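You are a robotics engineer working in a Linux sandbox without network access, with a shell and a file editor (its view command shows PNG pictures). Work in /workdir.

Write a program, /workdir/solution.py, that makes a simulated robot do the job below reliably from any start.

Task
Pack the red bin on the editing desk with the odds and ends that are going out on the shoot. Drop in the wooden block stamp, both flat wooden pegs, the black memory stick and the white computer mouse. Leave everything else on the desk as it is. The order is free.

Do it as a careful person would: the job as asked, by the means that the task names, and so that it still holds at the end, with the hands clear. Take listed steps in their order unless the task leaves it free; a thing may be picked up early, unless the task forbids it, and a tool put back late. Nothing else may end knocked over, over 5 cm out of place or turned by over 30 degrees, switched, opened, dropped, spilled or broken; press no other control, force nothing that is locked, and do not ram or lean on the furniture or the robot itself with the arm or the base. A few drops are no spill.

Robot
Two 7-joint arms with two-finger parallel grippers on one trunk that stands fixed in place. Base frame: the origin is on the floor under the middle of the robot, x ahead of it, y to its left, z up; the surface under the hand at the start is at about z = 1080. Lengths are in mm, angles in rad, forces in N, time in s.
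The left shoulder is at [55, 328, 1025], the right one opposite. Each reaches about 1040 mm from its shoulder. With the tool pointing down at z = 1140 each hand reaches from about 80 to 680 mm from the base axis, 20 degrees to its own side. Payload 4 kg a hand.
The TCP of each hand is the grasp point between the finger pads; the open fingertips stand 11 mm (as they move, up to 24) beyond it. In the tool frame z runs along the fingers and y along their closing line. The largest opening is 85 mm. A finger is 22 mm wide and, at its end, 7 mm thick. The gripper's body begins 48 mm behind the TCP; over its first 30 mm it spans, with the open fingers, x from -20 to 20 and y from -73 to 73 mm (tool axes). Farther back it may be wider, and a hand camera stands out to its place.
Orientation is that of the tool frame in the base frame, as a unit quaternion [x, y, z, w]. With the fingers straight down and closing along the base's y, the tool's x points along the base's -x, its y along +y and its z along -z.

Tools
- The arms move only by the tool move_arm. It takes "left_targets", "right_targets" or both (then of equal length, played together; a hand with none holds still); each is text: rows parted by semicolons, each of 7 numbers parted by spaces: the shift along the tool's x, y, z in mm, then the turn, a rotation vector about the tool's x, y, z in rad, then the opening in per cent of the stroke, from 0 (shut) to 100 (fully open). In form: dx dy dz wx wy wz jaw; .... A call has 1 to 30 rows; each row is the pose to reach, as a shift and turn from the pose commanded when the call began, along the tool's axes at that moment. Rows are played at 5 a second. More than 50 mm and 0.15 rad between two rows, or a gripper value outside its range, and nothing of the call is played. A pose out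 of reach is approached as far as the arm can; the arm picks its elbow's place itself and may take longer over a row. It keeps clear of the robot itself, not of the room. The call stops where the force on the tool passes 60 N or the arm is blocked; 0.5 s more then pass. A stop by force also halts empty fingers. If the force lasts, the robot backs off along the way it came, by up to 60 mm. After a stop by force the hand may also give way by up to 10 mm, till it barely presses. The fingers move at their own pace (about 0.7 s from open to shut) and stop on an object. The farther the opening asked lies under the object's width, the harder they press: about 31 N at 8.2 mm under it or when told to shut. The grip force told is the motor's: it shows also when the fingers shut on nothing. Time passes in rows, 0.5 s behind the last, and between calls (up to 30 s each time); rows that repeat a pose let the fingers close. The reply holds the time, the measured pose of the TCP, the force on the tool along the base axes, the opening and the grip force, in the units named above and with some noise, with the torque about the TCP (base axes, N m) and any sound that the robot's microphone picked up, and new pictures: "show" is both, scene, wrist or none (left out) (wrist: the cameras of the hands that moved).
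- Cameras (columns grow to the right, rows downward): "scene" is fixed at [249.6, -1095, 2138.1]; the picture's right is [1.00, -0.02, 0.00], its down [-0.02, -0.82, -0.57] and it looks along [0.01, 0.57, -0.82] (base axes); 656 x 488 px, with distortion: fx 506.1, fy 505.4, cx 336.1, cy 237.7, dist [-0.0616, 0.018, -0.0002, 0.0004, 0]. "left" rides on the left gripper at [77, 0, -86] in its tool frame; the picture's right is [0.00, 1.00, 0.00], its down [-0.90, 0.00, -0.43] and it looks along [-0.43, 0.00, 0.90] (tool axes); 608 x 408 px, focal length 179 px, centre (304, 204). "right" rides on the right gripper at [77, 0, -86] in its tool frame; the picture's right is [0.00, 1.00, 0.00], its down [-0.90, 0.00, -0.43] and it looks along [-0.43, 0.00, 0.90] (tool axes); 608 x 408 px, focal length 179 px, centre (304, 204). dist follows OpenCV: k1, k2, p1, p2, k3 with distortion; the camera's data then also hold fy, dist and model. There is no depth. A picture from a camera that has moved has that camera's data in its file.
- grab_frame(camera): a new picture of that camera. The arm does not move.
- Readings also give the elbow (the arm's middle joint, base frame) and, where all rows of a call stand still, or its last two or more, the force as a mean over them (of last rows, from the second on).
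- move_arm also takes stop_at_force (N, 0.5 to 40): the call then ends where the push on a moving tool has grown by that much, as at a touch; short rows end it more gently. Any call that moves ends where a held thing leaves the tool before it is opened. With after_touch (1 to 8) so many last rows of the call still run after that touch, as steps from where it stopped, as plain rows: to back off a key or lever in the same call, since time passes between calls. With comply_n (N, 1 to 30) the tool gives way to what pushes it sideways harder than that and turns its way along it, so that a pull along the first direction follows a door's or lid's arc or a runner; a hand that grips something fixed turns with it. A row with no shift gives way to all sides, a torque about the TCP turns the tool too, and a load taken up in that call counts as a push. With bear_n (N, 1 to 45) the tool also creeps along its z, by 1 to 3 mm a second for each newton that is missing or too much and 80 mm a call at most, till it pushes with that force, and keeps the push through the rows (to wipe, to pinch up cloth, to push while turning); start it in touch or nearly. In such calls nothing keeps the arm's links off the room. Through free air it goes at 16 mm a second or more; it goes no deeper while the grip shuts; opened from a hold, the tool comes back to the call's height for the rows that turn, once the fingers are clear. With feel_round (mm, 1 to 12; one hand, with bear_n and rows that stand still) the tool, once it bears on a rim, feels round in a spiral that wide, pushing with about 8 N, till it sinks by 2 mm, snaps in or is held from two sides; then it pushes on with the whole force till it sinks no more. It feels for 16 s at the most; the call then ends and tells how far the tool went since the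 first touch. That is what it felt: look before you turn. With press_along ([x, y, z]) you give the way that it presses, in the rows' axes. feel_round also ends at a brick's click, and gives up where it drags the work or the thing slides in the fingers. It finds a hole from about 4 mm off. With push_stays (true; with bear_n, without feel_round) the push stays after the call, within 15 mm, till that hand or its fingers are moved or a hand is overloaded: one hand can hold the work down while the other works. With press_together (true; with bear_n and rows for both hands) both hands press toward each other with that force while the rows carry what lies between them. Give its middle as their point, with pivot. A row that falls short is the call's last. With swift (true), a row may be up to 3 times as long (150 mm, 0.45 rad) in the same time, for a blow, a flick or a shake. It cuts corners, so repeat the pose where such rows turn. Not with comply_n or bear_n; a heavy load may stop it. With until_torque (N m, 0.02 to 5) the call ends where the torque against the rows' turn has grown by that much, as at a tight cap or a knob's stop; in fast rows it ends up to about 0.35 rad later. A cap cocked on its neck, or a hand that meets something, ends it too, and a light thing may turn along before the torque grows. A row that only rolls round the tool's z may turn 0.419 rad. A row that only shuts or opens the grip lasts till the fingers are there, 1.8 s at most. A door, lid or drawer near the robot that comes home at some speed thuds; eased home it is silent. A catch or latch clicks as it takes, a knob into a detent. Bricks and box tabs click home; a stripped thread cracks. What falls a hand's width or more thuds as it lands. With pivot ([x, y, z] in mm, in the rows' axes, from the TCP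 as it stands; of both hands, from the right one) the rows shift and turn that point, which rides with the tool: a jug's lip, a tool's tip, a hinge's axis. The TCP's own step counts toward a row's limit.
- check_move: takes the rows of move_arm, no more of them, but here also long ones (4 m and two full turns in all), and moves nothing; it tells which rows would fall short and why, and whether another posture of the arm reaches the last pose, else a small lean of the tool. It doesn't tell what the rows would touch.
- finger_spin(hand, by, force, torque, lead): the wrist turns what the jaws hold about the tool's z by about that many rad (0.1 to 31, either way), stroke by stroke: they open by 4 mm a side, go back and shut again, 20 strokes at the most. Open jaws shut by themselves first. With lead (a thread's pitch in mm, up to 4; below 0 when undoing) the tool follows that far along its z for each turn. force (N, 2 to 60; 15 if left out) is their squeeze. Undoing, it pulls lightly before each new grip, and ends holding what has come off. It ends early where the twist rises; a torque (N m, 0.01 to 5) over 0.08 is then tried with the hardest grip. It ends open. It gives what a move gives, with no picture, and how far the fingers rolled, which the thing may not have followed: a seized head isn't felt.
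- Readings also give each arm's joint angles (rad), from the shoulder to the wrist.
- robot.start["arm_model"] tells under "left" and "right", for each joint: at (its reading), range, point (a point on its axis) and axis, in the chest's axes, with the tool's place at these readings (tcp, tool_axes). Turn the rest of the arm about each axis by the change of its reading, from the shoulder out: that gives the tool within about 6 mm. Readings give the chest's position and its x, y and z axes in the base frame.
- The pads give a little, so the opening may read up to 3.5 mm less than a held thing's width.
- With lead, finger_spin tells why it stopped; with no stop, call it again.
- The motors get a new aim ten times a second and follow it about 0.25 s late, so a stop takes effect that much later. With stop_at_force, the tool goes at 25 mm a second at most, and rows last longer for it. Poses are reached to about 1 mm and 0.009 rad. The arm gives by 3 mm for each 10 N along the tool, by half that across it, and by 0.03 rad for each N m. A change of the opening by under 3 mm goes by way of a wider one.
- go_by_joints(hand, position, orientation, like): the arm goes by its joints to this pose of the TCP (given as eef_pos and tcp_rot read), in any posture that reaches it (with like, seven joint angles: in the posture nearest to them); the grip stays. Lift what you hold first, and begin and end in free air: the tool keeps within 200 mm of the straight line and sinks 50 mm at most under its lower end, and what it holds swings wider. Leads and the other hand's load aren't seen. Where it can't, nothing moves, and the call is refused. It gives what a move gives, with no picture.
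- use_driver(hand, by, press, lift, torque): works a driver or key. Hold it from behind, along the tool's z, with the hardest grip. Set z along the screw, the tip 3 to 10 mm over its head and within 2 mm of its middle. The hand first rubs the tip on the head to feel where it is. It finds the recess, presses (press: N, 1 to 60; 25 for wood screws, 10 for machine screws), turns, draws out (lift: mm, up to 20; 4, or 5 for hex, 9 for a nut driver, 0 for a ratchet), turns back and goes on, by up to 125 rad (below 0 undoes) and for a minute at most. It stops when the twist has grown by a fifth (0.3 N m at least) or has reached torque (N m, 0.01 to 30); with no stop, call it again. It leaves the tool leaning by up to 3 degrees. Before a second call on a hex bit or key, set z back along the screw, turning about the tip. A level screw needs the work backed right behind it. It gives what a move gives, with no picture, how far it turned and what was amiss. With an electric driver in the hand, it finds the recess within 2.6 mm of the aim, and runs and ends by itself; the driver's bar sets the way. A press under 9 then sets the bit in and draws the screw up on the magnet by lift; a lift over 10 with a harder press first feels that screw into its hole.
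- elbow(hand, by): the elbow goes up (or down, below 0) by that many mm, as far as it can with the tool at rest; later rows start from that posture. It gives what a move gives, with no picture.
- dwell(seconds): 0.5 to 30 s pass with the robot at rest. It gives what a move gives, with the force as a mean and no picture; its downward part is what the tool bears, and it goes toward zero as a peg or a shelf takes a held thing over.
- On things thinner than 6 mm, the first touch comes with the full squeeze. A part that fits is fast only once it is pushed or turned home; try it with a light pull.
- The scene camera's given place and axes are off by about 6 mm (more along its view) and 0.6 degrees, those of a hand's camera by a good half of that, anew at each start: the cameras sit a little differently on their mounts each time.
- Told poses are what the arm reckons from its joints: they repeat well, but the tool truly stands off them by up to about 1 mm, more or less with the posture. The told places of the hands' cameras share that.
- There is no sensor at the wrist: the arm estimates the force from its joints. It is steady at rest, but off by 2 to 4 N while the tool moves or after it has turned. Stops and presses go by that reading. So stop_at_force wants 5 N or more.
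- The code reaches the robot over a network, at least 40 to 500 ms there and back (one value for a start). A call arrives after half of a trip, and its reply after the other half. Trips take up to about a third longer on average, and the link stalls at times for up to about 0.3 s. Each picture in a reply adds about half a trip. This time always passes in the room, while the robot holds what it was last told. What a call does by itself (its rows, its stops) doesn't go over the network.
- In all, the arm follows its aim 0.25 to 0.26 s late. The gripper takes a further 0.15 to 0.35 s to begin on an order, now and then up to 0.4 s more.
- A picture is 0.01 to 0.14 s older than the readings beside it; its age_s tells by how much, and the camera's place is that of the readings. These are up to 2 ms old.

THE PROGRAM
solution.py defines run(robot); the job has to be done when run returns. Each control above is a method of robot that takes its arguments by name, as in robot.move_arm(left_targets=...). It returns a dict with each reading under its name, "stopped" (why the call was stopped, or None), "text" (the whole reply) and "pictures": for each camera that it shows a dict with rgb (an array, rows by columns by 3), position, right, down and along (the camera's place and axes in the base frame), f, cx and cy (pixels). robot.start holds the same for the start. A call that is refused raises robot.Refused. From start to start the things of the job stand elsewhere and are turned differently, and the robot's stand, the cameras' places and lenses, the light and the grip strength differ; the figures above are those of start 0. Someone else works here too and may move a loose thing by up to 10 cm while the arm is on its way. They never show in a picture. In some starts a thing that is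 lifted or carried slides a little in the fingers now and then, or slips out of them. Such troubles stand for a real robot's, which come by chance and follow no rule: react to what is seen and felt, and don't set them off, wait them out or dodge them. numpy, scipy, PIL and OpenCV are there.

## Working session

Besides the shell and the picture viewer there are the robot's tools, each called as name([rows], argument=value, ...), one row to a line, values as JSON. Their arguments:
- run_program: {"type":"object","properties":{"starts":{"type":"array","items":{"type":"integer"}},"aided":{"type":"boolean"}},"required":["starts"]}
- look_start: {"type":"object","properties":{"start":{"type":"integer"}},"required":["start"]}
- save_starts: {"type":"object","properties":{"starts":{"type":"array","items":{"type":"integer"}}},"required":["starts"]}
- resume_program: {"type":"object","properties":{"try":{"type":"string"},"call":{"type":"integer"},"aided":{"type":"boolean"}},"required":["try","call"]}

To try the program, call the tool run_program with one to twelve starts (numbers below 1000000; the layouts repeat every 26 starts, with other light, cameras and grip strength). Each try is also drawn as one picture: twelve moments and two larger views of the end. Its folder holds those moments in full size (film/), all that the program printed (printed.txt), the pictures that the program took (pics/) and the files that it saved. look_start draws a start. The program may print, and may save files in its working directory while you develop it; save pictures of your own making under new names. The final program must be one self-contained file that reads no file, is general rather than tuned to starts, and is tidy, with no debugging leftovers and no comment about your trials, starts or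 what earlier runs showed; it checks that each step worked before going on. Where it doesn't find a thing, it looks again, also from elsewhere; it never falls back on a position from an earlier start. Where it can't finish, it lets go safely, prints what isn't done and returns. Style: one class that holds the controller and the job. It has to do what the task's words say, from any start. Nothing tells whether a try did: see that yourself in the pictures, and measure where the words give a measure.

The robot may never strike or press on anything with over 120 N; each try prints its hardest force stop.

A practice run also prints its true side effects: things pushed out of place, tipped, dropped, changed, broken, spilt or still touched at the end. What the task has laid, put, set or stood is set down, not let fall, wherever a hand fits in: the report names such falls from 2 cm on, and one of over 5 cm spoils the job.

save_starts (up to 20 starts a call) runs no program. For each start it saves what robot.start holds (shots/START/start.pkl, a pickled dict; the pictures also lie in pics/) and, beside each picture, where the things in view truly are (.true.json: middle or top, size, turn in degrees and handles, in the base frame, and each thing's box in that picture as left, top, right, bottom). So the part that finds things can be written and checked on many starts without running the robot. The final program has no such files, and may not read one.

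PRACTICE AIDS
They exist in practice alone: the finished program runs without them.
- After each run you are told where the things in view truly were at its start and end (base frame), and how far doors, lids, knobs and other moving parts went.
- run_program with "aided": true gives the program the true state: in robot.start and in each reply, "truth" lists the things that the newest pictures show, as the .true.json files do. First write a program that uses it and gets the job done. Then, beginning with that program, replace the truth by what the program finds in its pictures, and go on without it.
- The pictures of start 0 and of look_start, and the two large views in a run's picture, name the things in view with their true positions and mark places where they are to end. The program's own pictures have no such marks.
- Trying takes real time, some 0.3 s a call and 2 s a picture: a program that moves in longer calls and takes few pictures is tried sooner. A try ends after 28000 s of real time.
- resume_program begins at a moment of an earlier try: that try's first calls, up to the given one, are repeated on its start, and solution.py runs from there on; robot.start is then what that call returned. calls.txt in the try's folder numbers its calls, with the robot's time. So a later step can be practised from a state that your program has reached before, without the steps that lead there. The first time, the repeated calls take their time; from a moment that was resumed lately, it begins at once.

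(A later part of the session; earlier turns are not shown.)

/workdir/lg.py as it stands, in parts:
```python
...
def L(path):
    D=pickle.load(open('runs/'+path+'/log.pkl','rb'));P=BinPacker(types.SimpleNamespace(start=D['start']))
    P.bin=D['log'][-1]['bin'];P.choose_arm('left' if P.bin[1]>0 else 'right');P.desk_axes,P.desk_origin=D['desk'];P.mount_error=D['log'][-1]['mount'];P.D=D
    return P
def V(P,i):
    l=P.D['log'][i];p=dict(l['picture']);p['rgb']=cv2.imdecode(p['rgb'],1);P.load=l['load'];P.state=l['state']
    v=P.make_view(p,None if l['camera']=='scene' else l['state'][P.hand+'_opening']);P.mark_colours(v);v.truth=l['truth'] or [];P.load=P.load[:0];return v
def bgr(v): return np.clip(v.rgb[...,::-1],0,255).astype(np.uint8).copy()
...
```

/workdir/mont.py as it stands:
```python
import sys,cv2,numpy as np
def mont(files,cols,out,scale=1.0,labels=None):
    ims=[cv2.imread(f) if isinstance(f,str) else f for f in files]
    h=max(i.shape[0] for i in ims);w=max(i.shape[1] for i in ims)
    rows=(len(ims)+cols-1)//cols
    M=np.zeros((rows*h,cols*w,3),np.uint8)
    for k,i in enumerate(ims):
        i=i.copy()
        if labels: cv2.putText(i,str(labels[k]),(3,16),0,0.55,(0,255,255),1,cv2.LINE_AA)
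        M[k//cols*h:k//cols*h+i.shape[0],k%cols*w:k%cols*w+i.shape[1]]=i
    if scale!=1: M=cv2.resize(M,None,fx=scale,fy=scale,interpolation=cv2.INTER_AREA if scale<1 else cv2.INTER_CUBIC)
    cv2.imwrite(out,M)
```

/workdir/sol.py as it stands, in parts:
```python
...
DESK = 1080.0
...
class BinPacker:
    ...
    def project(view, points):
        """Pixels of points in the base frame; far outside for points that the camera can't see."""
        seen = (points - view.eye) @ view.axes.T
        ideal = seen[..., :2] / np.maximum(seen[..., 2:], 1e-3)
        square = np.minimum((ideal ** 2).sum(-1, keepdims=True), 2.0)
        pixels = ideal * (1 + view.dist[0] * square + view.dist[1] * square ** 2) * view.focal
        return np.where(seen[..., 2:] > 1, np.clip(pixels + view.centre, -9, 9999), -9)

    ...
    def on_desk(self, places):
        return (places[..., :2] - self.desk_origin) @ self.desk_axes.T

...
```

```bash
cd /workdir && cat dev/p4_plan.py
```

```text
    # ------------------------------------------------------------------ room and reach

    def arm_shape(self, poses, axes):
        """The elbow, the wrist and how far (mm) each pose lies beyond the arm's easy range."""
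        wrist = poses[..., :3] - HAND * axes[..., 2]
        span = np.linalg.norm(wrist - self.shoulder, axis=-1, keepdims=True)
        line = (wrist - self.shoulder) / span
        foot = np.minimum((UPPER_ARM ** 2 + span ** 2 - FOREARM ** 2) / (2 * span), UPPER_ARM)
        rise = self.unit(UP - line[..., 2:] * line)
        elbow = self.shoulder + foot * line + np.sqrt(UPPER_ARM ** 2 - foot ** 2) * rise
        forearm = self.unit(wrist - elbow)
        bend = np.arccos(np.clip((forearm * axes[..., 2]).sum(-1), -1, 1))
        hinge = np.cross(forearm, axes[..., 2])
        roll = np.arctan2(-(hinge * axes[..., 0]).sum(-1), -(hinge * axes[..., 1]).sum(-1))
        rough = poses[..., 5] - self.bearing(wrist)
        roll = rough + self.wrap(-roll - rough)
        beyond = [span[..., 0] - 712, 300 * (bend - 1.93), 300 * (0.45 - bend),
                  200 * (np.abs(roll) - MOST_ROLL), 300 * (np.linalg.norm(poses[..., 3:5], axis=-1) - MOST_LEAN),
                  170 - np.linalg.norm((wrist - self.shoulder)[..., :2], axis=-1)]
        return elbow, wrist, np.maximum(beyond, 0).sum(0)

    @staticmethod
    def wrap(angle):
        return (angle + np.pi) % (2 * np.pi) - np.pi

    def bearing(self, points):
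        """The yaw of points as seen from the shoulder, with no jump on the desk's side."""
        away = points[..., :2] - self.shoulder[:2]
        return self.ahead + self.wrap(np.arctan2(away[..., 1], away[..., 0]) - self.ahead)

    def box_distance(self, points, thing):
        """Distance of points from the box round a thing, below 0 inside."""
        length, width, height = thing.kind.size
        level = np.abs((points[..., :2] - thing.place) @ self.flat_axes(thing.yaw).T)
        a, b, c = level[..., 0] - length / 2, level[..., 1] - width / 2, points[..., 2] - DESK - height
        outside = np.sqrt(np.maximum(a, 0) ** 2 + np.maximum(b, 0) ** 2 + np.maximum(c, 0) ** 2)
        return outside + np.minimum(np.maximum(np.maximum(a, b), c), 0)

    def room_distance(self, points, without=None):
        """Distance of points from the bin's walls, the clutter, the shelf and the things."""
        wall = np.abs(self.bin_outline(points[..., :2], self.bin) + BIN_WALL / 2) - BIN_WALL / 2
        above = points[..., 2] - DESK - BIN_HEIGHT
        distance = np.where(above > 0, np.hypot(np.maximum(wall, 0), above), wall)
        if self.clutter is not None:
            distance = np.minimum(distance, self.clutter_distance(points))
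        for thing in self.sure_things() + self.packed:
            if thing is not without:
                distance = np.minimum(distance, self.box_distance(points, thing))
        return distance

    def gaps(self, limbs, balls, without=None):
        """The gaps of the hand's balls and the arm to the room and to the desk top.
        limbs: the TCP, the tool's axes, the elbow and the wrist."""
        point, axes, elbow, wrist = limbs
        hand = point[..., None, :] + balls[:, :3] @ np.swapaxes(axes, -1, -2)
        drift = ELBOW_DRIFT * self.unit(np.cross(UP, wrist - self.shoulder))
        upper = [self.shoulder + share * (end - self.shoulder)
                 for share in np.linspace(0.35, 1, 8) for end in (elbow - drift, elbow, elbow + drift)]
        lower = [elbow + share * (wrist - elbow) for share in (0.25, 0.5, 0.75)]
        points = np.concatenate([hand, np.stack(upper + lower, -2)], -2)
        radii = np.concatenate([balls[:, 3], [78.0] * len(upper), [60.0] * len(lower)])
        return self.room_distance(points, without) - radii, points[..., 2] - DESK - radii

    def clearance(self, poses, balls, without=None):
        """The gaps at these poses, and the excess over the arm's range."""
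        axes = self.tool_axes(poses)
        elbow, wrist, beyond = self.arm_shape(poses, axes)
        return *self.gaps((poses[..., :3], axes, elbow, wrist), balls, without), beyond

    def limbs_at(self, angles):
        """The TCP, the tool's axes, the elbow and the wrist at these joint angles."""
        model = self.robot.start["arm_model"][self.hand]
        turn, origin = np.array(self.robot.start["chest axes"]).T, np.array(self.robot.start["chest position"])
        joints = []
        for point, axis, change in zip(model["point"], model["axis"], np.moveaxis(angles - model["at"], -1, 0)):
            joints.append(origin + turn @ point)
            step = Rotation.from_rotvec(np.outer(change, axis)).as_matrix()
            turn = turn @ step.reshape(change.shape + (3, 3))
            origin = joints[-1] - turn @ point
        return origin + turn @ model["tcp"], turn @ np.transpose(model["tool_axes"]), joints[3], joints[5]

    def easy_pose(self, point, roll=0.0, lean=0.0):
        """The pose at this point that leans out as little as the arm allows, and by `lean` at least."""
        bearing = self.bearing(np.asarray(point))
        poses = np.array([[*point, angle * np.sin(bearing), -angle * np.cos(bearing), bearing]
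                          for angle in np.arange(lean, MOST_LEAN, 0.02)])
        return poses[np.argmin(self.arm_shape(poses, self.tool_axes(poses))[2])] + [0, 0, 0, 0, 0, roll]

    # ------------------------------------------------------------------ paths

    def moving_balls(self):
        """The balls of the hand, as wide as it is or is about to be, and of its load."""
        return np.vstack([self.hand_balls(max(self.opening, self.read("opening"))), self.load])

    @staticmethod
    def bend_path(seeds, scale, trouble):
        """Bends paths of six knots between their ends till they are short and meet little trouble.
        Gives the best one's knots, and close points along it."""
        scale, size = np.array(scale, float), len(scale)
        blend = np.stack([np.interp(np.linspace(0, 5, 41)[1:-1], np.arange(6), row) for row in np.eye(6)], 1)

        def knots_of(flat):
            return np.vstack([seeds[0][0], flat.reshape(4, size) / scale, seeds[0][-1]])

        def cost(flat):
            knots = knots_of(flat)
            troubles = trouble(blend @ knots + np.vstack([np.zeros(size), np.diag(0.5 / scale)])[:, None])
            legs = np.diff(knots * scale, axis=0)
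            slope = blend.T[1:-1] @ ((troubles[1:] - troubles[0]).T / 0.5) - 0.02 * np.diff(legs, axis=0)
            return troubles[0].sum() + 0.01 * (legs ** 2).sum(), slope.ravel()

        plans = [optimize.minimize(cost, (seed[1:-1] * scale).ravel(), jac=True, method="L-BFGS-B",
                                   options=dict(maxfun=70, ftol=1e-4)) for seed in seeds]
        knots = knots_of(min(plans, key=lambda plan: plan.fun).x)
        return knots, blend @ knots

    def plan_path(self, start, goal):
        """Waypoints from start to goal that keep their distance, and the least gap on the way."""
        balls = self.moving_balls()
        top = DESK + BIN_HEIGHT + (balls[:, 2] + balls[:, 3]).max() + MARGIN

        def trouble(poses):
            room, desk, beyond = self.clearance(poses, balls)
            cost = np.maximum(MARGIN - room.min(-1), 0) ** 2 + np.maximum(MARGIN - desk.min(-1), 0) ** 2
            cost += 8 * np.maximum(8 - room.min(-1), 0) ** 2 + 10 * beyond ** 2
            if len(self.load):
                cost += 0.2 * np.maximum(70 - self.on_desk(poses)[..., 1], 0) ** 2
            return cost

        def raised(pose):
            return self.easy_pose([*pose[:2], max(pose[2], top)], pose[5] - self.bearing(pose))

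        seeds = [np.linspace(start, goal, 6), np.vstack([start, np.linspace(raised(start), raised(goal), 4), goal])]
        knots, poses = self.bend_path(seeds, [1, 1, 1, 200, 200, 80], trouble)
        return knots[1:], self.clearance(poses, balls)[0].min()

    def plan_unfolding(self, start, goal):
        """Knots of a path by the joints over a desk that isn't mapped yet: the hand rises steeply
        till it is above all that may stand there, stays near the shoulder and keeps wide of the bin."""
        balls = self.hand_balls(STROKE)
        limits = np.array(self.robot.start["arm_model"][self.hand]["range"])[:, 1] - 0.1
        first = self.limbs_at(start)
        lowest = self.gaps(first, balls)[1][:len(balls)].min()
        farthest = max(np.linalg.norm((first[0] - self.shoulder)[:2]), 560)

        def trouble(angles):
            limbs = self.limbs_at(angles)
            room, desk = self.gaps(limbs, balls)
            aside = np.linalg.norm((limbs[0] - first[0])[..., :2], axis=-1)
            faults = [45 - room.min(-1), np.minimum(lowest + 2 * aside, 225) - desk[..., :len(balls)].min(-1),
                      np.linalg.norm((limbs[0] - self.shoulder)[..., :2], axis=-1) - farthest,
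                      0.3 * (limbs[0][..., 2] - DESK - 650),
                      300 * (np.abs(angles) - limits).max(-1), 300 * (0.15 - angles[..., 3])]
            return (np.maximum(faults, 0) ** 2).sum(0)

        straight = np.linspace(start, goal, 6)
        upright = straight.copy()
        upright[1:-1, 1] = goal[1]
        return self.bend_path([straight, upright], [300, 300, 250, 250, 150, 150, 60], trouble)[0]

    # ------------------------------------------------------------------ gripping and setting down

    def best_choice(self, cost, low, high):
        """The numbers between low and high that cost least, by random search round the best so far."""
        low, high = np.array(low, float), np.array(high, float)
        choices = self.random.uniform(low, high, (500, len(low)))
        for spread in (0.12, 0.07, 0.04, 0.02, 0.01):
            best = choices[np.argsort(cost(choices))[:12]]
            near = np.repeat(best, 12, 0) + self.random.normal(size=(144, len(low))) * spread * (high - low)
            choices = np.vstack([best, np.clip(near, low, high)])
        costs = cost(choices)
        return choices[costs.argmin()], costs.min()

    def heading_poses(self, heading, tilt, pitch, place):
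        """Poses at the origin, tool x toward `heading`, tips pitched that way and tilted round it."""
        lean = (tilt - 1j * pitch) * np.exp(1j * heading)
        bearing = self.bearing(place)
        return np.column_stack([np.zeros((len(lean), 3)), lean.real, lean.imag,
                                bearing + self.wrap(heading - bearing)])

    def way_in(self, poses, slant, height):
        """For each pose: one `height` above it, drawn back along the tool by `slant`; one just above; itself."""
        along = self.tool_axes(poses)[..., 2]
        back = UP + slant[:, None] * (along / along[:, 2:] - UP)
        lifts = np.stack([LAST_STEP * UP + (height - LAST_STEP) * back, LAST_STEP * UP + 0 * back, 0 * back])
        return poses + np.concatenate([lifts, 0 * lifts], -1)

    def way_cost(self, ways, balls, without=None):
        """The cost of coming too near to anything, or to the arm's limits, on these ways in."""
        room, desk, beyond = self.clearance(np.stack([ways[0], (ways[0] + ways[1]) / 2, ways[2]]), balls, without)
        gap = np.minimum(room.min(-1), desk[..., PADS:len(balls) - len(self.load)].min(-1) + 5).min(0)
        return (np.maximum(22 - gap, 0) / 8) ** 2 + 3 * np.maximum(7 - gap, 0) + beyond.max(0), gap

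    def grip_ways(self, thing, style, choices):
        """The ways in for choices of (end for end, twist, pitch, tilt, shift along the thing, slant)."""
        flip, twist, pitch, tilt, shift, slant = choices.T
        heading = thing.yaw + style.turn + np.pi * (flip > 0.5) + twist
        poses = self.heading_poses(heading, tilt, pitch, thing.place)
        level = thing.kind.level
        hold = min(level - TIP_GAP, 22)
        steep = np.tan(np.abs(pitch) + 1e-6)
        ahead = (np.minimum(hold / steep, 22 / np.cos(pitch) - hold * steep) - hold * steep) / 2
        side = np.where(pitch < 0, -1, 1)
        corner = (complex(*thing.place) + 1j * style.aside * np.exp(1j * thing.yaw) + shift * np.exp(1j * (heading - twist))
                  - side * ahead * np.exp(1j * heading))
        axes = self.tool_axes(poses)
        height = DESK + level - hold + (style.opening / 2 + 7) * np.abs(axes[:, 2, 1])
        poses[:, :3] = (np.column_stack([corner.real, corner.imag, height]) + 11 * side[:, None] * axes[..., 0]
                        - self.tip_length(style.width) * axes[..., 2])
        poses[:, :2] -= hold * axes[:, 2:, 1] * axes[:, :2, 1]
        return self.way_in(poses, slant, HOVER - level + hold)

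    def plan_grip(self, thing):
        """The best way to take the thing: its style, choice of numbers and cost.
        Where a grip has missed before, a random bias leads to another one."""
        grips = []
        for style in thing.kind.styles:
            balls = self.hand_balls(style.opening)
            bias = self.misses_at(thing) * self.random.normal(size=6) * [1, 2, 1, 0, 0.1, 0]

            def cost(choices):
                _, twist, pitch, tilt, shift, slant = choices.T
                ways = self.grip_ways(thing, style, choices)
                roll = ways[2, :, 5] - self.bearing(thing.place)
                return (self.way_cost(ways, balls, thing)[0] + style.cost + 3 * pitch ** 2 + 150 * tilt ** 2
                        + (twist / 0.4) ** 2 * (style.twist < 1.5) + (shift / 8) ** 2 + 0.08 * roll ** 2
                        + 0.2 * (slant - 0.5) ** 2 + (choices - [0.5, 0, 0, 0, 0, 0]) @ bias)

            span = np.array([style.twist, 0.9, style.tilt, style.shift])
            choice, value = self.best_choice(cost, [0, *-span, 0], [1, *span, 1])
            grips.append(Record(thing=thing, style=style, choice=choice, cost=value))
        return min(grips, key=lambda grip: grip.cost)

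    def grip_way(self, grip):
        """The way in for a grip, and its least gap."""
        ways = self.grip_ways(grip.thing, grip.style, grip.choice[None])
        return ways[:, 0], self.way_cost(ways, self.hand_balls(grip.style.opening), grip.thing)[1][0]

    def misses_at(self, thing):
        return sum(np.linalg.norm(place - thing.place) < 20 for place in self.misses)

    def thing_balls(self, thing):
        """Balls (x, y, z, radius) that fill the box round a thing."""
        size = np.array(thing.kind.size, float)
        radius = size.min() / 2
        lines = [np.linspace(radius, side - radius, int(np.ceil(side / radius / 2.01))) for side in size]
        grid = np.array(list(itertools.product(*lines))) - size * [0.5, 0.5, 0]
        return np.column_stack([thing.place + grid[:, :2] @ self.flat_axes(thing.yaw), DESK + grid[:, 2],
                                np.full(len(grid), radius)])

    def plan_setting(self, thing, taken, opening):
        """The way in that sets the held thing down on free floor in the bin, about as level as it lay
        at the pose `taken`; and the thing as it will lie there."""
        balls = np.vstack([self.hand_balls(opening), self.load])
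        held = self.tool_axes(taken)
        feet = np.vstack([self.finger_balls(self.read("opening"))[:PADS], self.load])
        crowd = cv2.GaussianBlur(self.covered.astype(float), (0, 0), 4)
        tip = thing.kind.tip

        def ways_of(choices):
            turned = (Rotation.from_rotvec(choices[:, 3:6] * [1, 1, 0])
                      * Rotation.from_rotvec(choices[:, 2:3] * UP)).as_matrix() @ held
            spots = self.bin[:2] + choices[:, :2] @ self.flat_axes(self.bin[2])
            poses = self.poses_of(turned, self.bearing(spots))
            points = feet[:, :3] @ np.swapaxes(turned, -1, -2)
            poses[:, :2] = spots - points[:, PADS:, :2].mean(1)
            poses[:, 2] = DESK + BIN_FLOOR - (points[..., 2] - feet[:, 3]).min(1)
            return self.way_in(poses, choices[:, 5], HOVER), spots, points + poses[:, None, :3]

        def cost(choices):
            ways, spots, points = ways_of(choices)
            roll = ways[2, :, 5] - self.bearing(spots)
            value = (self.way_cost(ways, balls)[0] + (choices[:, 3:5] ** 2).sum(-1) / tip ** 2
                     - np.linalg.norm(choices[:, :2], axis=-1) / 80 + 0.08 * roll ** 2)
            cells = ((points[..., :2] - self.bin[:2]) @ self.flat_axes(self.bin[2]).T - FLOOR[0, 0]) / FLOOR_STEP
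            return value + 8 * ndimage.map_coordinates(crowd, cells.T, order=1).max(0)

        span = np.array([115, 115, np.pi, tip, tip])
        choice, _ = self.best_choice(cost, [*-span, 0], [*span, 1])
        ways, spots, _ = ways_of(choice[None])
        return ways[:, 0], Record(kind=thing.kind, place=spots[0], yaw=thing.yaw + choice[2])
```

```bash
cd /workdir && cat dev/p5_move.py dev/p6_job.py
```

```text
    # ------------------------------------------------------------------ the arm

    def choose_arm(self, hand):
        self.hand = hand
        joints = self.robot.start["arm_model"][hand]
        self.shoulder = np.array(self.robot.start["chest position"]) + [*joints["point"][0][:2], 0]
        self.roll_sign = np.sign(joints["axis"][6][2])
        self.ahead = np.arctan2(*((self.pose_point() if self.bin is None else self.bin) - self.shoulder)[1::-1])

    def read(self, name):
        return self.state[f"{self.hand}_{name}"]

    def pose_point(self):
        return np.array(self.read("eef_pos"), float)

    def pose(self):
        """The measured pose, its spin counted on as the last joint has it."""
        axes = Rotation.from_quat(self.read("tcp_rot")).as_matrix()
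        joints = self.read("joint angles")
        roll = joints[6] if joints[5] > 0 else self.wrap(joints[6] + np.pi)
        rough = self.bearing(self.pose_point() - HAND * axes[:, 2]) + self.roll_sign * roll
        return self.poses_of(axes, rough) + [*self.pose_point(), 0, 0, 0]

    def roll(self):
        """The spin of the tool from where its camera is on the far side from the shoulder."""
        return self.pose()[5] - self.bearing(self.pose())

    def steps(self, waypoints, step):
        """The poses from here through the waypoints, no farther apart than `step`."""
        poses = [self.pose()]
        for goal in waypoints:
            change = goal - poses[-1]
            count = max(np.linalg.norm(change[:3]) / step, np.linalg.norm(change[3:]) / 0.1, 1)
            poses.extend(np.linspace(poses[-1], goal, int(np.ceil(count)) + 1)[1:])
        return np.array(poses[1:])

    def follow(self, waypoints, step=32.0, **options):
        """Moves through the waypoints; tells whether it went on to the end unhindered."""
        if not len(waypoints):
            return True
        poses = self.steps([*waypoints, waypoints[-1]], step)
        for part in np.array_split(poses, -(-len(poses) // 24)):
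            here = self.pose()
            back = self.tool_axes(here).T
            rows = np.column_stack([(part[:, :3] - here[:3]) @ back.T,
                                    Rotation.from_matrix(back @ self.tool_axes(part)).as_rotvec(),
                                    np.full(len(part), 100 * self.opening / STROKE)])
            text = ";".join(" ".join(f"{value:.4f}" for value in row) for row in rows)
            self.state = self.robot.move_arm(**{f"{self.hand}_targets": text}, show="none", **options)
            miss = self.pose() - part[-1]
            if self.state["stopped"] or np.linalg.norm(miss[:3]) > 12 or np.linalg.norm(miss[3:]) > 0.045:
                return False
        return True

    def travel(self, goal):
        """Goes to a pose round whatever is known to stand in the way; tells whether it got there.
        It feels its way where the room is tight, and from where it sinks below the bin's rim."""
        balls = self.moving_balls()
        waypoints, gap = self.plan_path(self.pose(), goal)
        if gap < min(self.clearance(self.pose(), balls)[0].min(), 0) - 20:
            return False
        poses = self.steps(waypoints, np.interp(gap, [5, 25], [10, 30]))
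        heights = self.clearance(poses, balls)[1][:, :len(balls)].min(-1)
        free = np.flatnonzero((heights > BIN_HEIGHT + 5) & (gap > 0)).max(initial=-1) + 1
        return self.follow(poses[:free]) and self.follow(poses[free:], stop_at_force=12)

    def set_jaws(self, opening):
        self.opening = opening
        rows = ";".join([f"0 0 0 0 0 0 {100 * opening / STROKE:.2f}"] * 2)
        self.state = self.robot.move_arm(**{f"{self.hand}_targets": rows}, show="none")

    def shift(self, up, **options):
        return self.follow([self.pose() + [0, 0, up, 0, 0, 0]], **options)

    def by_joints(self, point, axes, like):
        """Goes by the joints to a pose, in the posture nearest to `like`; tells whether there was a way."""
        try:
            self.state = self.robot.go_by_joints(hand=self.hand, position=point.tolist(), like=like.tolist(),
                                                 orientation=Rotation.from_matrix(axes).as_quat().tolist())
        except self.robot.Refused:
            return False
        return not self.state["stopped"]

    def plain_posture(self, bearing, roll=0.0):
        """Joint angles that hold the hand high toward this bearing, with the elbow at its highest."""
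        return np.array([self.roll_sign * bearing, 0.0, 0.0, 0.92, 0.0, 1.86, self.roll_sign * roll])

    def unfold(self):
        """Brings the arm from any posture into the plain one before the bin; tells whether that worked."""
        goal = self.plain_posture(self.ahead)
        knots = self.plan_unfolding(np.array(self.read("joint angles")), goal)
        for start, end in zip(knots, knots[1:]):
            for angles in np.linspace(start, end, 2 + int(np.abs(end - start)[:6].max() / 0.6))[1:]:
                if not self.by_joints(*self.limbs_at(angles)[:2], angles):
                    return False
        return np.abs(self.read("joint angles") - goal).max() < 0.5

    def raise_elbow(self):
        """Brings an elbow that has drifted aside back to its highest place, where the plans take it to be."""
        pose = self.pose()
        axes = self.tool_axes(pose)
        if np.linalg.norm(self.arm_shape(pose, axes)[0] - self.read("elbow")) > 0.75 * ELBOW_DRIFT:
            self.by_joints(pose[:3], axes, self.plain_posture(self.bearing(pose), self.roll()))

    def look(self, camera=None):
        """A new view from the hand's camera, or from the named one."""
        camera = camera or self.hand
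        picture = self.robot.grab_frame(camera=camera)["pictures"][camera]
        view = self.make_view(picture, None if camera == "scene" else self.read("opening"))
        if self.bin is not None:
            self.mark_colours(view)
        return view

    def look_from(self, place, height=230, roll=0.0):
        """A view from over this place, or from as near to it as the arm reaches with room and ease."""
        away = place - self.shoulder[:2]
        away *= np.clip(np.linalg.norm(away), 300, 640) / np.linalg.norm(away)
        poses = np.array([self.easy_pose([*(self.shoulder[:2] + away), DESK + height + more], roll, lean=0.35)
                          for more in range(0, 140, 20)])
        balls = np.vstack([self.hand_balls(STROKE), self.load])
        gaps = self.clearance(poses, balls)[0].min(-1)
        arrived = self.travel(poses[np.argmax(np.minimum(gaps, MARGIN))])
        if arrived and not len(self.load):
            self.raise_elbow()
            if self.opening < STROKE:
                self.set_jaws(STROKE)
        return self.look()

    # ------------------------------------------------------------------ finding

    def rise(self):
        """Lifts the hand straight up, over the low things that may stand beside it."""
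        return self.follow([self.easy_pose(self.pose()[:3] + 55 * UP, self.roll())], step=15)

    def find_bin(self):
        """Finds the bin in the scene picture, or else from either hand as it rises."""
        self.bin = self.fit_bin([self.make_view(self.robot.start["pictures"]["scene"])])
        for hand in ("left", "right") * 3:
            if self.bin is None:
                self.choose_arm(hand)
                self.rise()
                self.bin = self.fit_bin([self.look(), self.look("scene")])
        if self.bin is None:
            raise LookupError("the red bin is nowhere to be seen")

    def take_up_arm(self):
        """Brings the arm that is nearer to the bin up before it, in the plain posture."""
        self.choose_arm("left" if self.bin[1] > 0 else "right")
        for _ in range(4):
            if self.unfold():
                return
            self.rise()
        raise LookupError("the arm finds no way up to the bin")

    def locate_bin(self, views):
        """Puts the bin, with all that is in it, where these views show it; gives how far off that is."""
        old, new = self.bin, self.fit_bin(views)
        if new is None or np.linalg.norm(new[:2] - old[:2]) > 200:
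            return 0.0
        self.bin = new
        for thing in self.packed:
            thing.place = new[:2] + (thing.place - old[:2]) @ self.flat_axes(new[2] - old[2])
            thing.yaw += new[2] - old[2]
        for view in views:
            self.mark_colours(view)
        return np.linalg.norm((new - old) * [1, 1, BIN_HALF])

    def bin_strayed(self, view):
        """Whether a view that shows only part of the bin suggests that it was moved."""
        pose = self.fit_bin([view])
        return pose is not None and 20 < np.linalg.norm(pose[:2] - self.bin[:2]) < 125

    def survey(self):
        """Looks over the desk, and finds the bin, the things and the room round them."""
        views = [self.look()]
        self.locate_bin(views)
        self.find_desk_edge(views + [self.look("scene")])
        views = self.calibrate(views + [self.look_from(self.from_desk(station)) for station in STATIONS])
        self.locate_bin(views)
        self.find_desk_edge(views)
        self.update(views)

    def look_into_bin(self, roll=0.0):
        """A view from over the bin, which is followed if it was moved; None if the hand didn't get there."""
        for _ in range(3):
            place = self.bin[:2] + 110 * self.unit(self.shoulder[:2] - self.bin[:2])
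            view = self.look_from(place, BIN_HEIGHT + 80, roll)
            if self.bin_outline(view.eye[:2], self.bin) > 0:
                return None
            if self.locate_bin([view]) < 20:
                break
        return view

    def newly_covered(self):
        """Looks into the bin; gives the places on its floor that have been covered since the last such look."""
        view = self.look_into_bin() or self.look_into_bin()
        if view is None:
            return np.zeros((0, 2))
        floor = self.bin[:2] + FLOOR @ self.flat_axes(self.bin[2])
        covered = self.sample(view, view.clear & ~view.red, self.at_height(floor, DESK + BIN_FLOOR + 4)) > 0.5
        fresh = ndimage.binary_opening(covered & ~ndimage.binary_dilation(self.covered, iterations=3))
        self.covered = covered
        return floor[fresh]

    def search(self, places):
        """Looks from one place after another, till all that is missing has been seen."""
        for place in places:
            if not Counter(self.missing) - Counter(thing.kind.name for thing in self.sure_things()):
                break
            place = self.from_desk(np.clip(self.on_desk(place), [-700, 30], [700, 330]))
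            self.update([self.look_from(place, 200, self.random.uniform(-0.5, 0.5))])

    def ring(self, middle, radius):
        return middle + radius * self.flat_axes(self.random.uniform(0, 2) + np.arange(5) * 0.4 * np.pi)[0].T

    def search_desk(self):
        stations = self.from_desk(STATIONS + self.random.normal(size=(len(STATIONS), 2)) * 30)
        doubtful = [thing.place for thing in self.things if thing.score <= SURE]
        self.search([*doubtful, *stations, *self.ring(self.bin[:2], 220), *self.from_desk([(-650, 200), (600, 200)])])

    def examine(self, thing):
        """Takes a near look at a doubtful thing, and drops it if the doubt remains."""
        self.forget(thing)
        self.update([self.look_from(thing.place, 130)])
        if not any(self.overlap(thing, other) for other in self.sure_things()):
            self.misses += [thing.place] * (MOST_MISSES // 2)

    # ------------------------------------------------------------------ the job

    def holding(self, style):
        return 0.5 * style.width - 1 < self.read("opening") < 1.15 * style.width + 6

    def touch_down(self, pose, beyond):
        """Feels its way down to the pose and `beyond` it; gives how high over the pose it came to rest."""
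        self.follow([pose - [0, 0, beyond, 0, 0, 0]], step=2, stop_at_force=6)
        return self.pose()[2] - pose[2]

    def withdraw(self, way):
        """Goes back up a way in, from wherever on it the hand is."""
        return self.follow(way[1::-1] if self.pose()[2] < way[1, 2] else way[:1], step=13)

    def aim(self, grip):
        """Goes over the thing, looks again and corrects the grip; tells whether that is still good."""
        thing, (way, gap) = grip.thing, self.grip_way(grip)
        self.opening = grip.style.opening
        view = self.look() if self.travel(way[0]) else None
        if view is None or self.bin_strayed(view):
            self.misses.append(thing.place)
            self.look_into_bin()
            return False
        self.update([view])
        near = [other for other in self.sure_things()
                if other.kind is thing.kind and np.linalg.norm(other.place - thing.place) < 16]
        if not near:
            self.forget(thing)
            self.misses.append(thing.place)
            self.search([thing.place, *self.ring(thing.place, 100)])
            return False
        grip.thing = near[0]
        if np.cos(grip.thing.yaw - thing.yaw) < 0:
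            grip.choice[0] = 1 - grip.choice[0]
        turn = self.wrap(2 * (grip.thing.yaw - thing.yaw)) / 2
        if grip.style.twist > 1.5:
            grip.choice[1] -= turn
            turn = 0.0
        return abs(turn) < 0.25 and self.grip_way(grip)[1] > min(gap, 8) - 4

    def close_in(self, grip, way):
        """Lowers the fingers round the thing, to just over the desk, and shuts them; tells if they hold it."""
        style = grip.style
        if not self.follow(way[:2], step=8, stop_at_force=8):
            return False
        if grip.thing.kind.level > 30:
            high = self.touch_down(way[2], 0)
        else:
            growth = self.tip_length(style.width) - self.tip_length(style.opening)
            spare = TIP_GAP - growth * self.tool_axes(way[2])[2, 2]
            high = self.touch_down(way[2], spare + 2) + spare
            self.shift(spare + max(-high, 0) + 0.5)
        if high > 6:
            return False
        self.set_jaws(0.0)
        return self.holding(style)

    def carry(self, grip, taken, release):
        """Brings the held thing down onto free floor in the bin. Gives the way that it came in by and
        the thing as it lies there, or None twice."""
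        for _ in range(3):
            if self.holding(grip.style):
                self.look_into_bin(np.clip(self.roll(), -1.5, 1.5))
            if not self.holding(grip.style):
                break
            way, lying = self.plan_setting(grip.thing, taken, release)
            if self.travel(way[0]) and self.holding(grip.style):
                if self.follow(way[1:2], step=8, stop_at_force=8):
                    self.touch_down(way[2], 10)
                return way, lying if self.holding(grip.style) else None
        return None, None

    def let_go(self):
        """Lowers what the hand may hold till it rests, opens the fingers and rises."""
        if len(self.load) and self.read("opening") > 3:
            self.shift(DESK + 15 - self.pose()[2], step=4, stop_at_force=6)
            self.set_jaws(min(self.read("opening") + 20, STROKE))
        self.load = self.load[:0]
        while self.pose()[2] < DESK + HOVER and self.rise():
            pass

    def pack(self, grip):
        """Takes a thing, sets it down in the bin and looks that it is there; if not, looks where it fell."""
        thing, style, (way, _) = grip.thing, grip.style, self.grip_way(grip)
        if not self.close_in(grip, way):
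            self.set_jaws(style.opening)
            self.withdraw(way)
            self.misses.append(thing.place)
            return
        self.forget(thing)
        thing.yaw += grip.choice[1] * (style.twist < 1.5)
        taken, release = self.pose(), min(style.width + 20, STROKE)
        self.load = self.thing_balls(thing)
        self.load[:, :3] = (self.load[:, :3] - taken[:3]) @ self.tool_axes(taken)
        self.withdraw(way)
        way, lying = self.carry(grip, taken, release)
        parted = self.pose()[:2]
        if way is not None:
            self.shift(2)
            self.set_jaws(release)
            self.withdraw(way)
            self.load = self.load[:0]
        self.let_go()
        places = self.newly_covered()
        if len(places) * FLOOR_STEP ** 2 > 200:
            yaw = np.angle(np.sum(((places - places.mean(0)) @ [1, 1j]) ** 2)) / 2
            self.packed.append(lying or Record(kind=thing.kind, place=places.mean(0), yaw=yaw))
            self.missing.remove(thing.kind.name)
            self.things = [other for other in self.things if other.kind.name in self.missing]
        else:
            self.losses.append((thing.kind.name, parted))
            self.search([parted, *self.ring(parted, 130)])

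    def work(self):
        self.find_bin()
        self.take_up_arm()
        self.survey()
        self.search_desk()
        self.newly_covered()
        searches = 0
        for _ in range(ATTEMPTS):
            things = [thing for thing in self.things if self.misses_at(thing) < MOST_MISSES]
            grips = [self.plan_grip(thing) for thing in things if thing.score > SURE]
            if grips:
                grip = min(grips, key=lambda g: g.cost + 4 * self.misses_at(g.thing) - 40 * min(g.thing.score, 0.8))
                if self.aim(grip):
                    self.pack(grip)
            elif things:
                self.examine(things[0])
            elif self.missing and searches < SEARCHES:
                searches += 1
                self.search_desk()
            else:
                break

    def do_job(self):
        try:
            self.work()
        except (self.robot.Refused, LookupError, ValueError) as trouble:
            print(f"Had to stop: {trouble}")
            self.let_go()
        print(f"Not in the bin: {', '.join(self.missing)}." if self.missing else "All five things are in the bin.")
```

```bash
cd /workdir && cat dev/d3.py dev/r1.py dev/r2.py dev/fin.py; ls runs | tail -5
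```

```text
def make_dev(robot):
    import pickle, traceback
    log=[];out=[];shown=[];np.set_printoptions(suppress=True,linewidth=200,precision=2)
    class W:
        start=robot.start
        def __getattr__(s,n): return getattr(robot,n)
        def grab_frame(s,camera):
            r=robot.grab_frame(camera=camera);p=dict(r['pictures'][camera]);p['rgb']=cv2.imencode('.png',np.ascontiguousarray(p['rgb']))[1]
            log.append(dict(camera=camera,picture=p,truth=r.get('truth'),load=P.load.copy(),bin=P.bin,mount=P.mount_error,state={k:v for k,v in P.state.items() if k not in('pictures','truth','arm_model')}))
            out.append(f"pic {len(log)-1}");return r
        def move_arm(s,**k):
            r=robot.move_arm(**k)
            if r['stopped'] and 'as much as was asked' not in r['stopped']: say('STOP '+r['stopped'][:60]+f" at {P.pose()[:3].round()}",True)
            return r
    def say(t,loud=False):
        out.append(f"{P.state['clock']:.0f} {t}")
        if loud and len(shown)<14: print(out[-1]);shown.append(1)
    def nm(t): return f"{t.kind.name}{KINDS.index(t.kind)}@{t.place.round()}/{np.degrees(t.yaw)%180:.0f} {getattr(t,'score',0):.2f}"
    B=BinPacker
    class D(B):
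        def plan_path(s,*a):
            r=B.plan_path(s,*a);s.gap=r[1];return r
        def travel(s,goal,**k):
            done=B.travel(s,goal,**k);p=s.pose();e=s.arm_shape(p,s.tool_axes(p))[0]
            say(f"travel {goal.round(2)} gap {s.gap:.0f} {done}",s.gap<3 or not done and not s.state['stopped']);out[-1]+=f" miss {np.abs(p-goal).round(2)} elbow off {np.linalg.norm(e-s.read('elbow')):.0f} {s.read('joint angles')}"
            return done
        def update(s,v):
            r=B.update(s,v);say('seen '+' '.join(map(nm,r))+' | '+' '.join(nm(t) for t in s.things if not any(t is o for o in r)));return r
        def aim(s,g):
            t=nm(g.thing);say(f"grip {t} o{g.style.opening} {g.choice} gap {s.grip_way(g)[1]:.0f} cost {g.cost:.1f}")
            r=B.aim(s,g);say(f"aim {t} {r} gap {s.grip_way(g)[1]:.0f}",not r);return r
        def touch_down(s,*a):
            r=B.touch_down(s,*a);say(f"touch {r:.1f} opening {s.read('opening')}");return r
        def close_in(s,g,w):
            r=B.close_in(s,g,w);say(f"close {nm(g.thing)} {r} {s.read('opening')}",not r);return r
        def plan_setting(s,t,k,o):
            w,l=B.plan_setting(s,t,k,o);say(f"setting {nm(l)} gap {s.way_cost(w[:,None],np.vstack([s.hand_balls(o),s.load]))[1]}");return w,l
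        def newly_covered(s):
            r=B.newly_covered(s);say(f"covered {len(r)*4} of {s.covered.sum()*4}",20<len(r)*4<400);return r
        def locate_bin(s,v):
            r=B.locate_bin(s,v);say(f"bin {s.bin} by {r:.1f}",r>8 and s.clutter is not None);return r
        def raise_elbow(s):
            f=lambda:(s.arm_shape(s.pose(),s.tool_axes(s.pose()))[0]-s.read('elbow')).round()
            a=f();t=s.state['clock'];B.raise_elbow(s)
            if s.state['clock']!=t: say(f"elbow {a} -> {f()} {s.state['clock']-t:.1f}s {s.state['stopped']} {s.read('joint angles')}",False)
        def by_joints(s,p,a,like):
            r=B.by_joints(s,p,a,like)
            if s.clutter is None: say(f"joints {r} {like} off {np.abs(like-s.read('joint angles')).max():.2f} at {s.pose_point()}",not r or s.desk_axes is None and np.abs(like-s.read('joint angles')).max()>.15)
            return r
        def examine(s,t):
            say('examine '+nm(t),True);B.examine(s,t)
        def search_desk(s):
            say('search desk',len(s.sure_things())<len(s.missing));B.search_desk(s)
        def bin_strayed(s,v):
            r=B.bin_strayed(s,v)
            if r: say('bin strayed',True)
            return r
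        def work(s):
            try: B.work(s)
            except Exception: traceback.print_exc();raise
    P=D(W());P.say=say
    def save():
        print('pics',len(log))
        open('trace.txt','w').write('\n'.join(out)+'\n')
        pickle.dump(dict(start=robot.start,log=log,out=out,desk=(P.desk_axes,P.desk_origin)),open('log.pkl','wb'))
    return P,save


def run(robot):
    P,save=make_dev(robot)
    try: P.do_job()
    finally: save()


def run(robot):
    # dev only: lets each thing fall once on its way to the bin
    P,save=make_dev(robot);rng=np.random.default_rng(int(abs(robot.start['left_eef_pos'][0])*10));done=[]
    carry=P.carry
    def slip(grip,taken,release):
        n=grip.thing.kind.name
        if done.count(n)<(2 if n=='stamp' else P.missing.count(n) if not done.count(n) else 1):
            done.append(n)
            goal=P.easy_pose([*(P.bin[:2]+110*P.unit(P.shoulder[:2]-P.bin[:2])),DESK+220],np.clip(P.roll(),-1.5,1.5),lean=.35)
            w,_=P.plan_path(P.pose(),goal);w=np.vstack([P.pose(),w]);f=rng.uniform(0.2,3.0);k=int(f)
            P.follow([*w[1:k+1],w[k]+(f-k)*(w[k+1]-w[k])]);P.set_jaws(min(grip.style.width+12,85));P.set_jaws(0.)
            P.say(f"DROP {n} at {P.pose()[:3].round()} outline {P.bin_outline(P.pose()[:2],P.bin):.0f}",True)
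        return carry(grip,taken,release)
    P.carry=slip
    try: P.do_job()
    finally: save()


def run(robot):
    BinPacker(robot).do_job()
016_start26
016_start65
017_start13
017_start65
017_start76
```

```bash
cd /workdir && cat lg.py t_ev.py t_surv.py t_crop3.py ed.py; grep -n "seen\|search\|aim\|examine" runs/017_start13/trace.txt | cut -c1-260 | head -70
```

```text
import pickle,types,numpy as np,cv2,sol
from sol import *
from mont import mont
np.set_printoptions(suppress=True,linewidth=180,precision=2)
def L(path):
    D=pickle.load(open('runs/'+path+'/log.pkl','rb'));P=BinPacker(types.SimpleNamespace(start=D['start']))
    P.bin=D['log'][-1]['bin'];P.choose_arm('left' if P.bin[1]>0 else 'right');P.desk_axes,P.desk_origin=D['desk'];P.mount_error=D['log'][-1]['mount'];P.D=D
    return P
def V(P,i):
    l=P.D['log'][i];p=dict(l['picture']);p['rgb']=cv2.imdecode(p['rgb'],1);P.load=l['load'];P.state=l['state']
    v=P.make_view(p,None if l['camera']=='scene' else l['state'][P.hand+'_opening']);P.mark_colours(v);v.truth=l['truth'] or [];P.load=P.load[:0];return v
def bgr(v): return np.clip(v.rgb[...,::-1],0,255).astype(np.uint8).copy()
def binlog(path):
    D=pickle.load(open('runs/'+path+'/log.pkl','rb'));last=None
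    for i,l in enumerate(D['log']):
        b=[(t['centre'][:2],t['yaw']) for t in l['truth'] or [] if t['name']=='outgoing bin']
        if b and b!=last: print(path,i,l['state']['clock'],b);last=b
# single-view detector statistics against logged truth:  t_ev.py kind-indices run-prefixes
from lg import *
import sys,glob,os,multiprocessing as mp
NM={'archive stamp':0,'wooden peg':2,'memory stick':3,'computer mouse':5}
def truths(P,v):
    o=[]
    for t in v.truth:
        c=np.array(t['centre'])
        if t['name'] in NM and not(t['name']=='memory stick' and P.on_desk(c)[1]>415 and P.on_desk(c)[0]>0) and c[2]<1125:
            k=NM[t['name']];yaw=np.radians(t['yaw'])
            if k==0 and c[2]<1110: k=1;d=np.array(t['handles'][0])-c;yaw=np.arctan2(d[1],d[0])-np.pi/2
            if k==3 and 60<t.get('tilt',0)<120: k=4
            o.append((k,c,yaw,t))
    return o
def one(a):
    path,ks=a;P=L(path);rows=[];fp=[]
    for i,l in enumerate(P.D['log'][:int(os.environ.get('N',99))]):
        if l['camera']=='scene' or len(l['load']): continue
        v=V(P,i);T=truths(P,v)
        for ki in ks:
            k=KINDS[ki];F=P.detect([v],k);used=set();pt=k.parts[0]
            for n,c,yaw,t in T:
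                if n!=ki or P.bin_outline(c[:2],P.bin)<0: continue
                near=[f for f in F if np.linalg.norm(f.place-c[:2])<14];used|={id(f) for f in near}
                sl=np.linalg.norm(v.eye[:2]-c[:2])/(v.eye[2]-DESK-k.level)
                if np.isfinite(P.match(v,pt,np.array([[*(c[:2]+pt.aside*P.flat_axes(yaw)[1]),yaw]]))[0]) and sl<0.9:
                    f=near[0] if near else None;e=(f.place-c[:2])@P.flat_axes(yaw).T if f else [0,0]
                    rows.append((ki,path,i,round(sl,2),round(v.eye[2]-DESK),f.score if f else 0,*e,np.degrees(P.wrap(2*(f.yaw-yaw))/2) if f else 0))
            for f in F:
                if id(f) not in used and f.score>.5 and not(ki==2 and any('peg' in t['name'] and np.linalg.norm(f.place-t['centre'][:2])<18 for t in v.truth)):
                    on=[n for n,c,_,_ in T if np.linalg.norm(f.place-c[:2])<75]
                    fp.append((ki,round(float(f.score),2),path[1:3]+path[9:],i,f'on{on[0]}' if on else P.on_desk(f.place).round().astype(int).tolist()))
    return rows,fp
if __name__=='__main__':
    ks=[int(k) for k in sys.argv[1].split(',')];paths=sorted(os.path.basename(os.path.dirname(p)) for g in sys.argv[2:] for p in glob.glob(f'runs/{g}*/log.pkl'))
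    R=mp.Pool(2).map(one,[(p,ks) for p in paths],1);rows=[r for a,b in R for r in a];fp=[r for a,b in R for r in b]
    for n in ks:
        r=[x for x in rows if x[0]==n]
        if r:
            s=np.array([x[5:] for x in r]);close=np.array([x[4]<250 for x in r]);ok=s[:,0]>0
            print(n,len(r),'pct 5/20/50',np.percentile(s[:,0],[5,20,50]),'close',np.sort(s[close,0])[:6],'err90',np.percentile(np.abs(s[ok,1:]),90,axis=0),'close max',np.abs(s[ok&close,1:]).max(0,initial=0))
            print('  worst',[(x[1][1:3]+x[1][9:],x[2],x[3].item(),x[4],round(float(x[5]),2)) for x in sorted(r,key=lambda x:x[5])[:5]])
        f=sorted([x for x in fp if x[0]==n],key=lambda x:-x[1])
        for on in(True,False):
            g=[x[1:] for x in f if isinstance(x[4],str)==on]
            if g: print('  false',len(g),g[:5 if on else 14])
# replays surveys, and single-view bin fits at the looks before grips
from t_ev import *
import time
def one(path):
    P=L(path);G=P.D['log'];I=[i for i,l in enumerate(G) if l['camera']!='scene'];P.bin=G[10]['bin'];t0=time.time()
    W=[V(P,i) for i in I[:9]];P.update(W);T={(n,tuple(c)):(n,c,y) for v in W for n,c,y,_ in truths(P,v)};s=f"{path} {time.time()-t0:.0f}s "
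    for n,c,y in T.values():
        m=[t for t in P.things if t.kind is KINDS[n] and np.linalg.norm(t.place-c[:2])<14]
        if not m: s+=f" MISS{n}@{P.on_desk(c).round()}"
        elif m[0].score<.82: s+=f" {n}:{m[0].score:.2f}@{P.on_desk(c).round()}"
    s+=' false '+' '.join(f"{t.kind.name}{t.score:.2f}@{P.on_desk(t.place).round()}" for t in P.things if not any(t.kind is KINDS[n] and np.linalg.norm(t.place-c[:2])<14 for n,c,y in T.values()))
    if os.environ.get('B'):
      s+=' | bin';used=[int(o[4:]) for k,o in enumerate(P.D['out'][:-1]) if o.startswith('pic') and ' seen' in P.D['out'][k+1]]
      for i in used:
        if i>9:
            P.bin=G[i]['bin'];f=P.fit_bin([V(P,i)]);s+=' -' if f is None else f" {np.linalg.norm((f-P.bin)*[1,1,150]):.0f}"
    return s
if __name__=='__main__':
    print('\n'.join(mp.Pool(2).map(one,sorted(os.path.basename(os.path.dirname(p)) for g in sys.argv[1:] for p in glob.glob(f'runs/{g}*/log.pkl')),1)))
# crops of the nearest views of given places:  run x,y ...
from lg import *
import sys
P=L(sys.argv[1]);ims=[];lab=[]
for a in sys.argv[2:]:
    xy=np.array(eval(a),float);out=[]
    for i,l in enumerate(P.D['log']):
        T=[t for t in l['truth'] or [] if np.linalg.norm(np.array(t['centre'][:2])-xy)<8 and t['centre'][2]<1125]
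        if not T or l['camera']=='scene': continue
        v=V(P,i);c=np.array(T[0]['centre']);d=np.linalg.norm(c-v.eye);px=P.project(v,c)
        if not P.sample(v,v.clear,c[None])[0]>.9: continue
        scale=200;r=60*v.focal[0]/((c-v.eye)@v.axes[2])
        M=np.array([[scale/2/r,0,scale/2-px[0]*scale/2/r],[0,scale/2/r,scale/2-px[1]*scale/2/r]])
        out.append((d,i,cv2.warpAffine(bgr(v),M,(scale,scale),flags=cv2.INTER_CUBIC),T[0]))
    out.sort(key=lambda o:o[0]);print(a,len(out),out[0][3])
    for d,i,im,t in (out*6)[:6]: ims.append(im);lab.append(f"{i} d{d:.0f}")
mont(ims,6,'v/a.png',labels=lab)
def sub(p,*pairs):
    p='dev/'+p if p[0]=='p' or p[0]=='d' else p
    s=open(p).read()
    for a,b in pairs:
        assert a in s,(p,a);s=s.replace(a,b)
    open(p,'w').write(s)
35:56 seen mouse5@[708. 146.]/150 0.98 stick3@[280. 767.]/95 0.95 stamp0@[159. 710.]/114 0.84 peg2@[220. 494.]/37 0.78 peg2@[240. 438.]/126 0.56 | 
36:56 search desk
40:69 seen peg2@[221. 494.]/37 0.96 stick3@[280. 767.]/96 0.91 peg2@[220. 454.]/138 0.68 peg2@[125. 731.]/142 0.66 peg2@[178. 503.]/117 0.57 | mouse5@[708. 146.]/150 0.98 stamp0@[159. 710.]/114 0.84
49:88 seen stick3@[279. 767.]/93 0.94 stamp0@[159. 709.]/105 0.89 | mouse5@[708. 146.]/150 0.98 peg2@[221. 494.]/37 0.96 peg2@[220. 454.]/138 0.68 peg2@[178. 503.]/117 0.57
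50:88 aim stamp0@[159. 710.]/114 0.84 True gap 63
66:141 seen stick3@[281. 766.]/94 0.93 | mouse5@[708. 146.]/150 0.98 peg2@[221. 494.]/37 0.96 peg2@[220. 454.]/138 0.68 peg2@[178. 503.]/117 0.57
67:141 aim stick3@[279. 767.]/93 0.94 True gap 25
73:171 seen mouse5@[707. 146.]/149 0.97 | peg2@[221. 494.]/37 0.96 stick3@[281. 766.]/94 0.93 peg2@[220. 454.]/138 0.68 peg2@[178. 503.]/117 0.57
74:171 aim mouse5@[708. 146.]/150 0.98 True gap 20
90:229 seen peg2@[221. 493.]/38 0.92 stick3@[236. 700.]/93 0.89 peg2@[234. 442.]/128 0.57 | stick3@[281. 766.]/94 0.93 peg2@[178. 503.]/117 0.52
91:229 aim peg2@[221. 494.]/37 0.96 True gap 11
107:280 seen stick3@[236. 700.]/93 0.93 | peg2@[234. 442.]/128 0.57 stick3@[281. 766.]/94 0.52 peg2@[178. 503.]/117 0.52
108:280 aim stick3@[236. 700.]/93 0.89 True gap 25
121:321 examine peg2@[234. 442.]/128 0.57
125:329 seen peg2@[276. 530.]/132 0.53 | peg2@[178. 503.]/117 0.52
126:329 examine peg2@[276. 530.]/132 0.53
129:333 seen  | peg2@[178. 503.]/117 0.52
130:333 examine peg2@[178. 503.]/117 0.52
133:339 seen  | 
134:339 search desk
138:350 seen  | 
141:354 seen peg2@[546. 104.]/144 0.81 | 
145:364 seen peg2@[547. 106.]/138 0.82 | 
146:364 aim peg2@[546. 104.]/144 0.81 True gap 20
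```

```bash
cd /workdir && export OMP_NUM_THREADS=1 && python -c "
from lg import *
P=L('017_start13')
ims=[];lab=[]
for i in (10,):
    v=V(P,i);im=bgr(v)
    for xy in [(220,454),(178,503),(221,494),(125,731)]:
        px=P.project(v,np.array([*xy,DESK+7.]));cv2.circle(im,tuple(int(a) for a in px),14,(0,255,0),1)
    cv2.imwrite('v/a.png',cv2.resize(im,None,fx=2,fy=2,interpolation=cv2.INTER_CUBIC))
print([(t['name'],t['centre']) for t in v.truth])
print(P.on_desk(np.array([[220,454.],[178,503],[221,494],[125,731],[546,104]])))
"; grep -n "pic" runs/017_start13/trace.txt | sed -n 9,13p
```

```text
[('archive stamp', [160.0, 711.0, 1119.0]), ('outgoing bin', [437.0, 406.0, 1150.0]), ('wooden peg', [222.0, 495.0, 1083.0]), ('memory stick', [280.0, 774.0, 1084.0]), ('computer mouse', [708.0, 147.0, 1096.0]), ('wooden peg jaw', [217.0, 491.0, 1090.0]), ('travel mug lid', [422.0, 816.0, 1262.0]), ('travel mug', [422.0, 816.0, 1165.0]), ('chair left armrest', [465.0, -35.0, 889.0]), ('earbud', [212.0, 808.0, 1085.0]), ('cue sheet page', [650.0, 699.0, 1272.0]), ('chair right armrest', [772.0, -526.0, 889.0]), ('chair seat', [569.0, -313.0, 707.0]), ('wooden peg jaw', [542.0, 110.0, 1090.0])]
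[[-183.99    3.61]
 [-248.46    6.7 ]
 [-212.4    31.79]
 [-450.66  124.63]
 [ 294.3     0.5 ]]
29:pic 8
33:pic 9
39:pic 10
43:pic 11
48:pic 12
```

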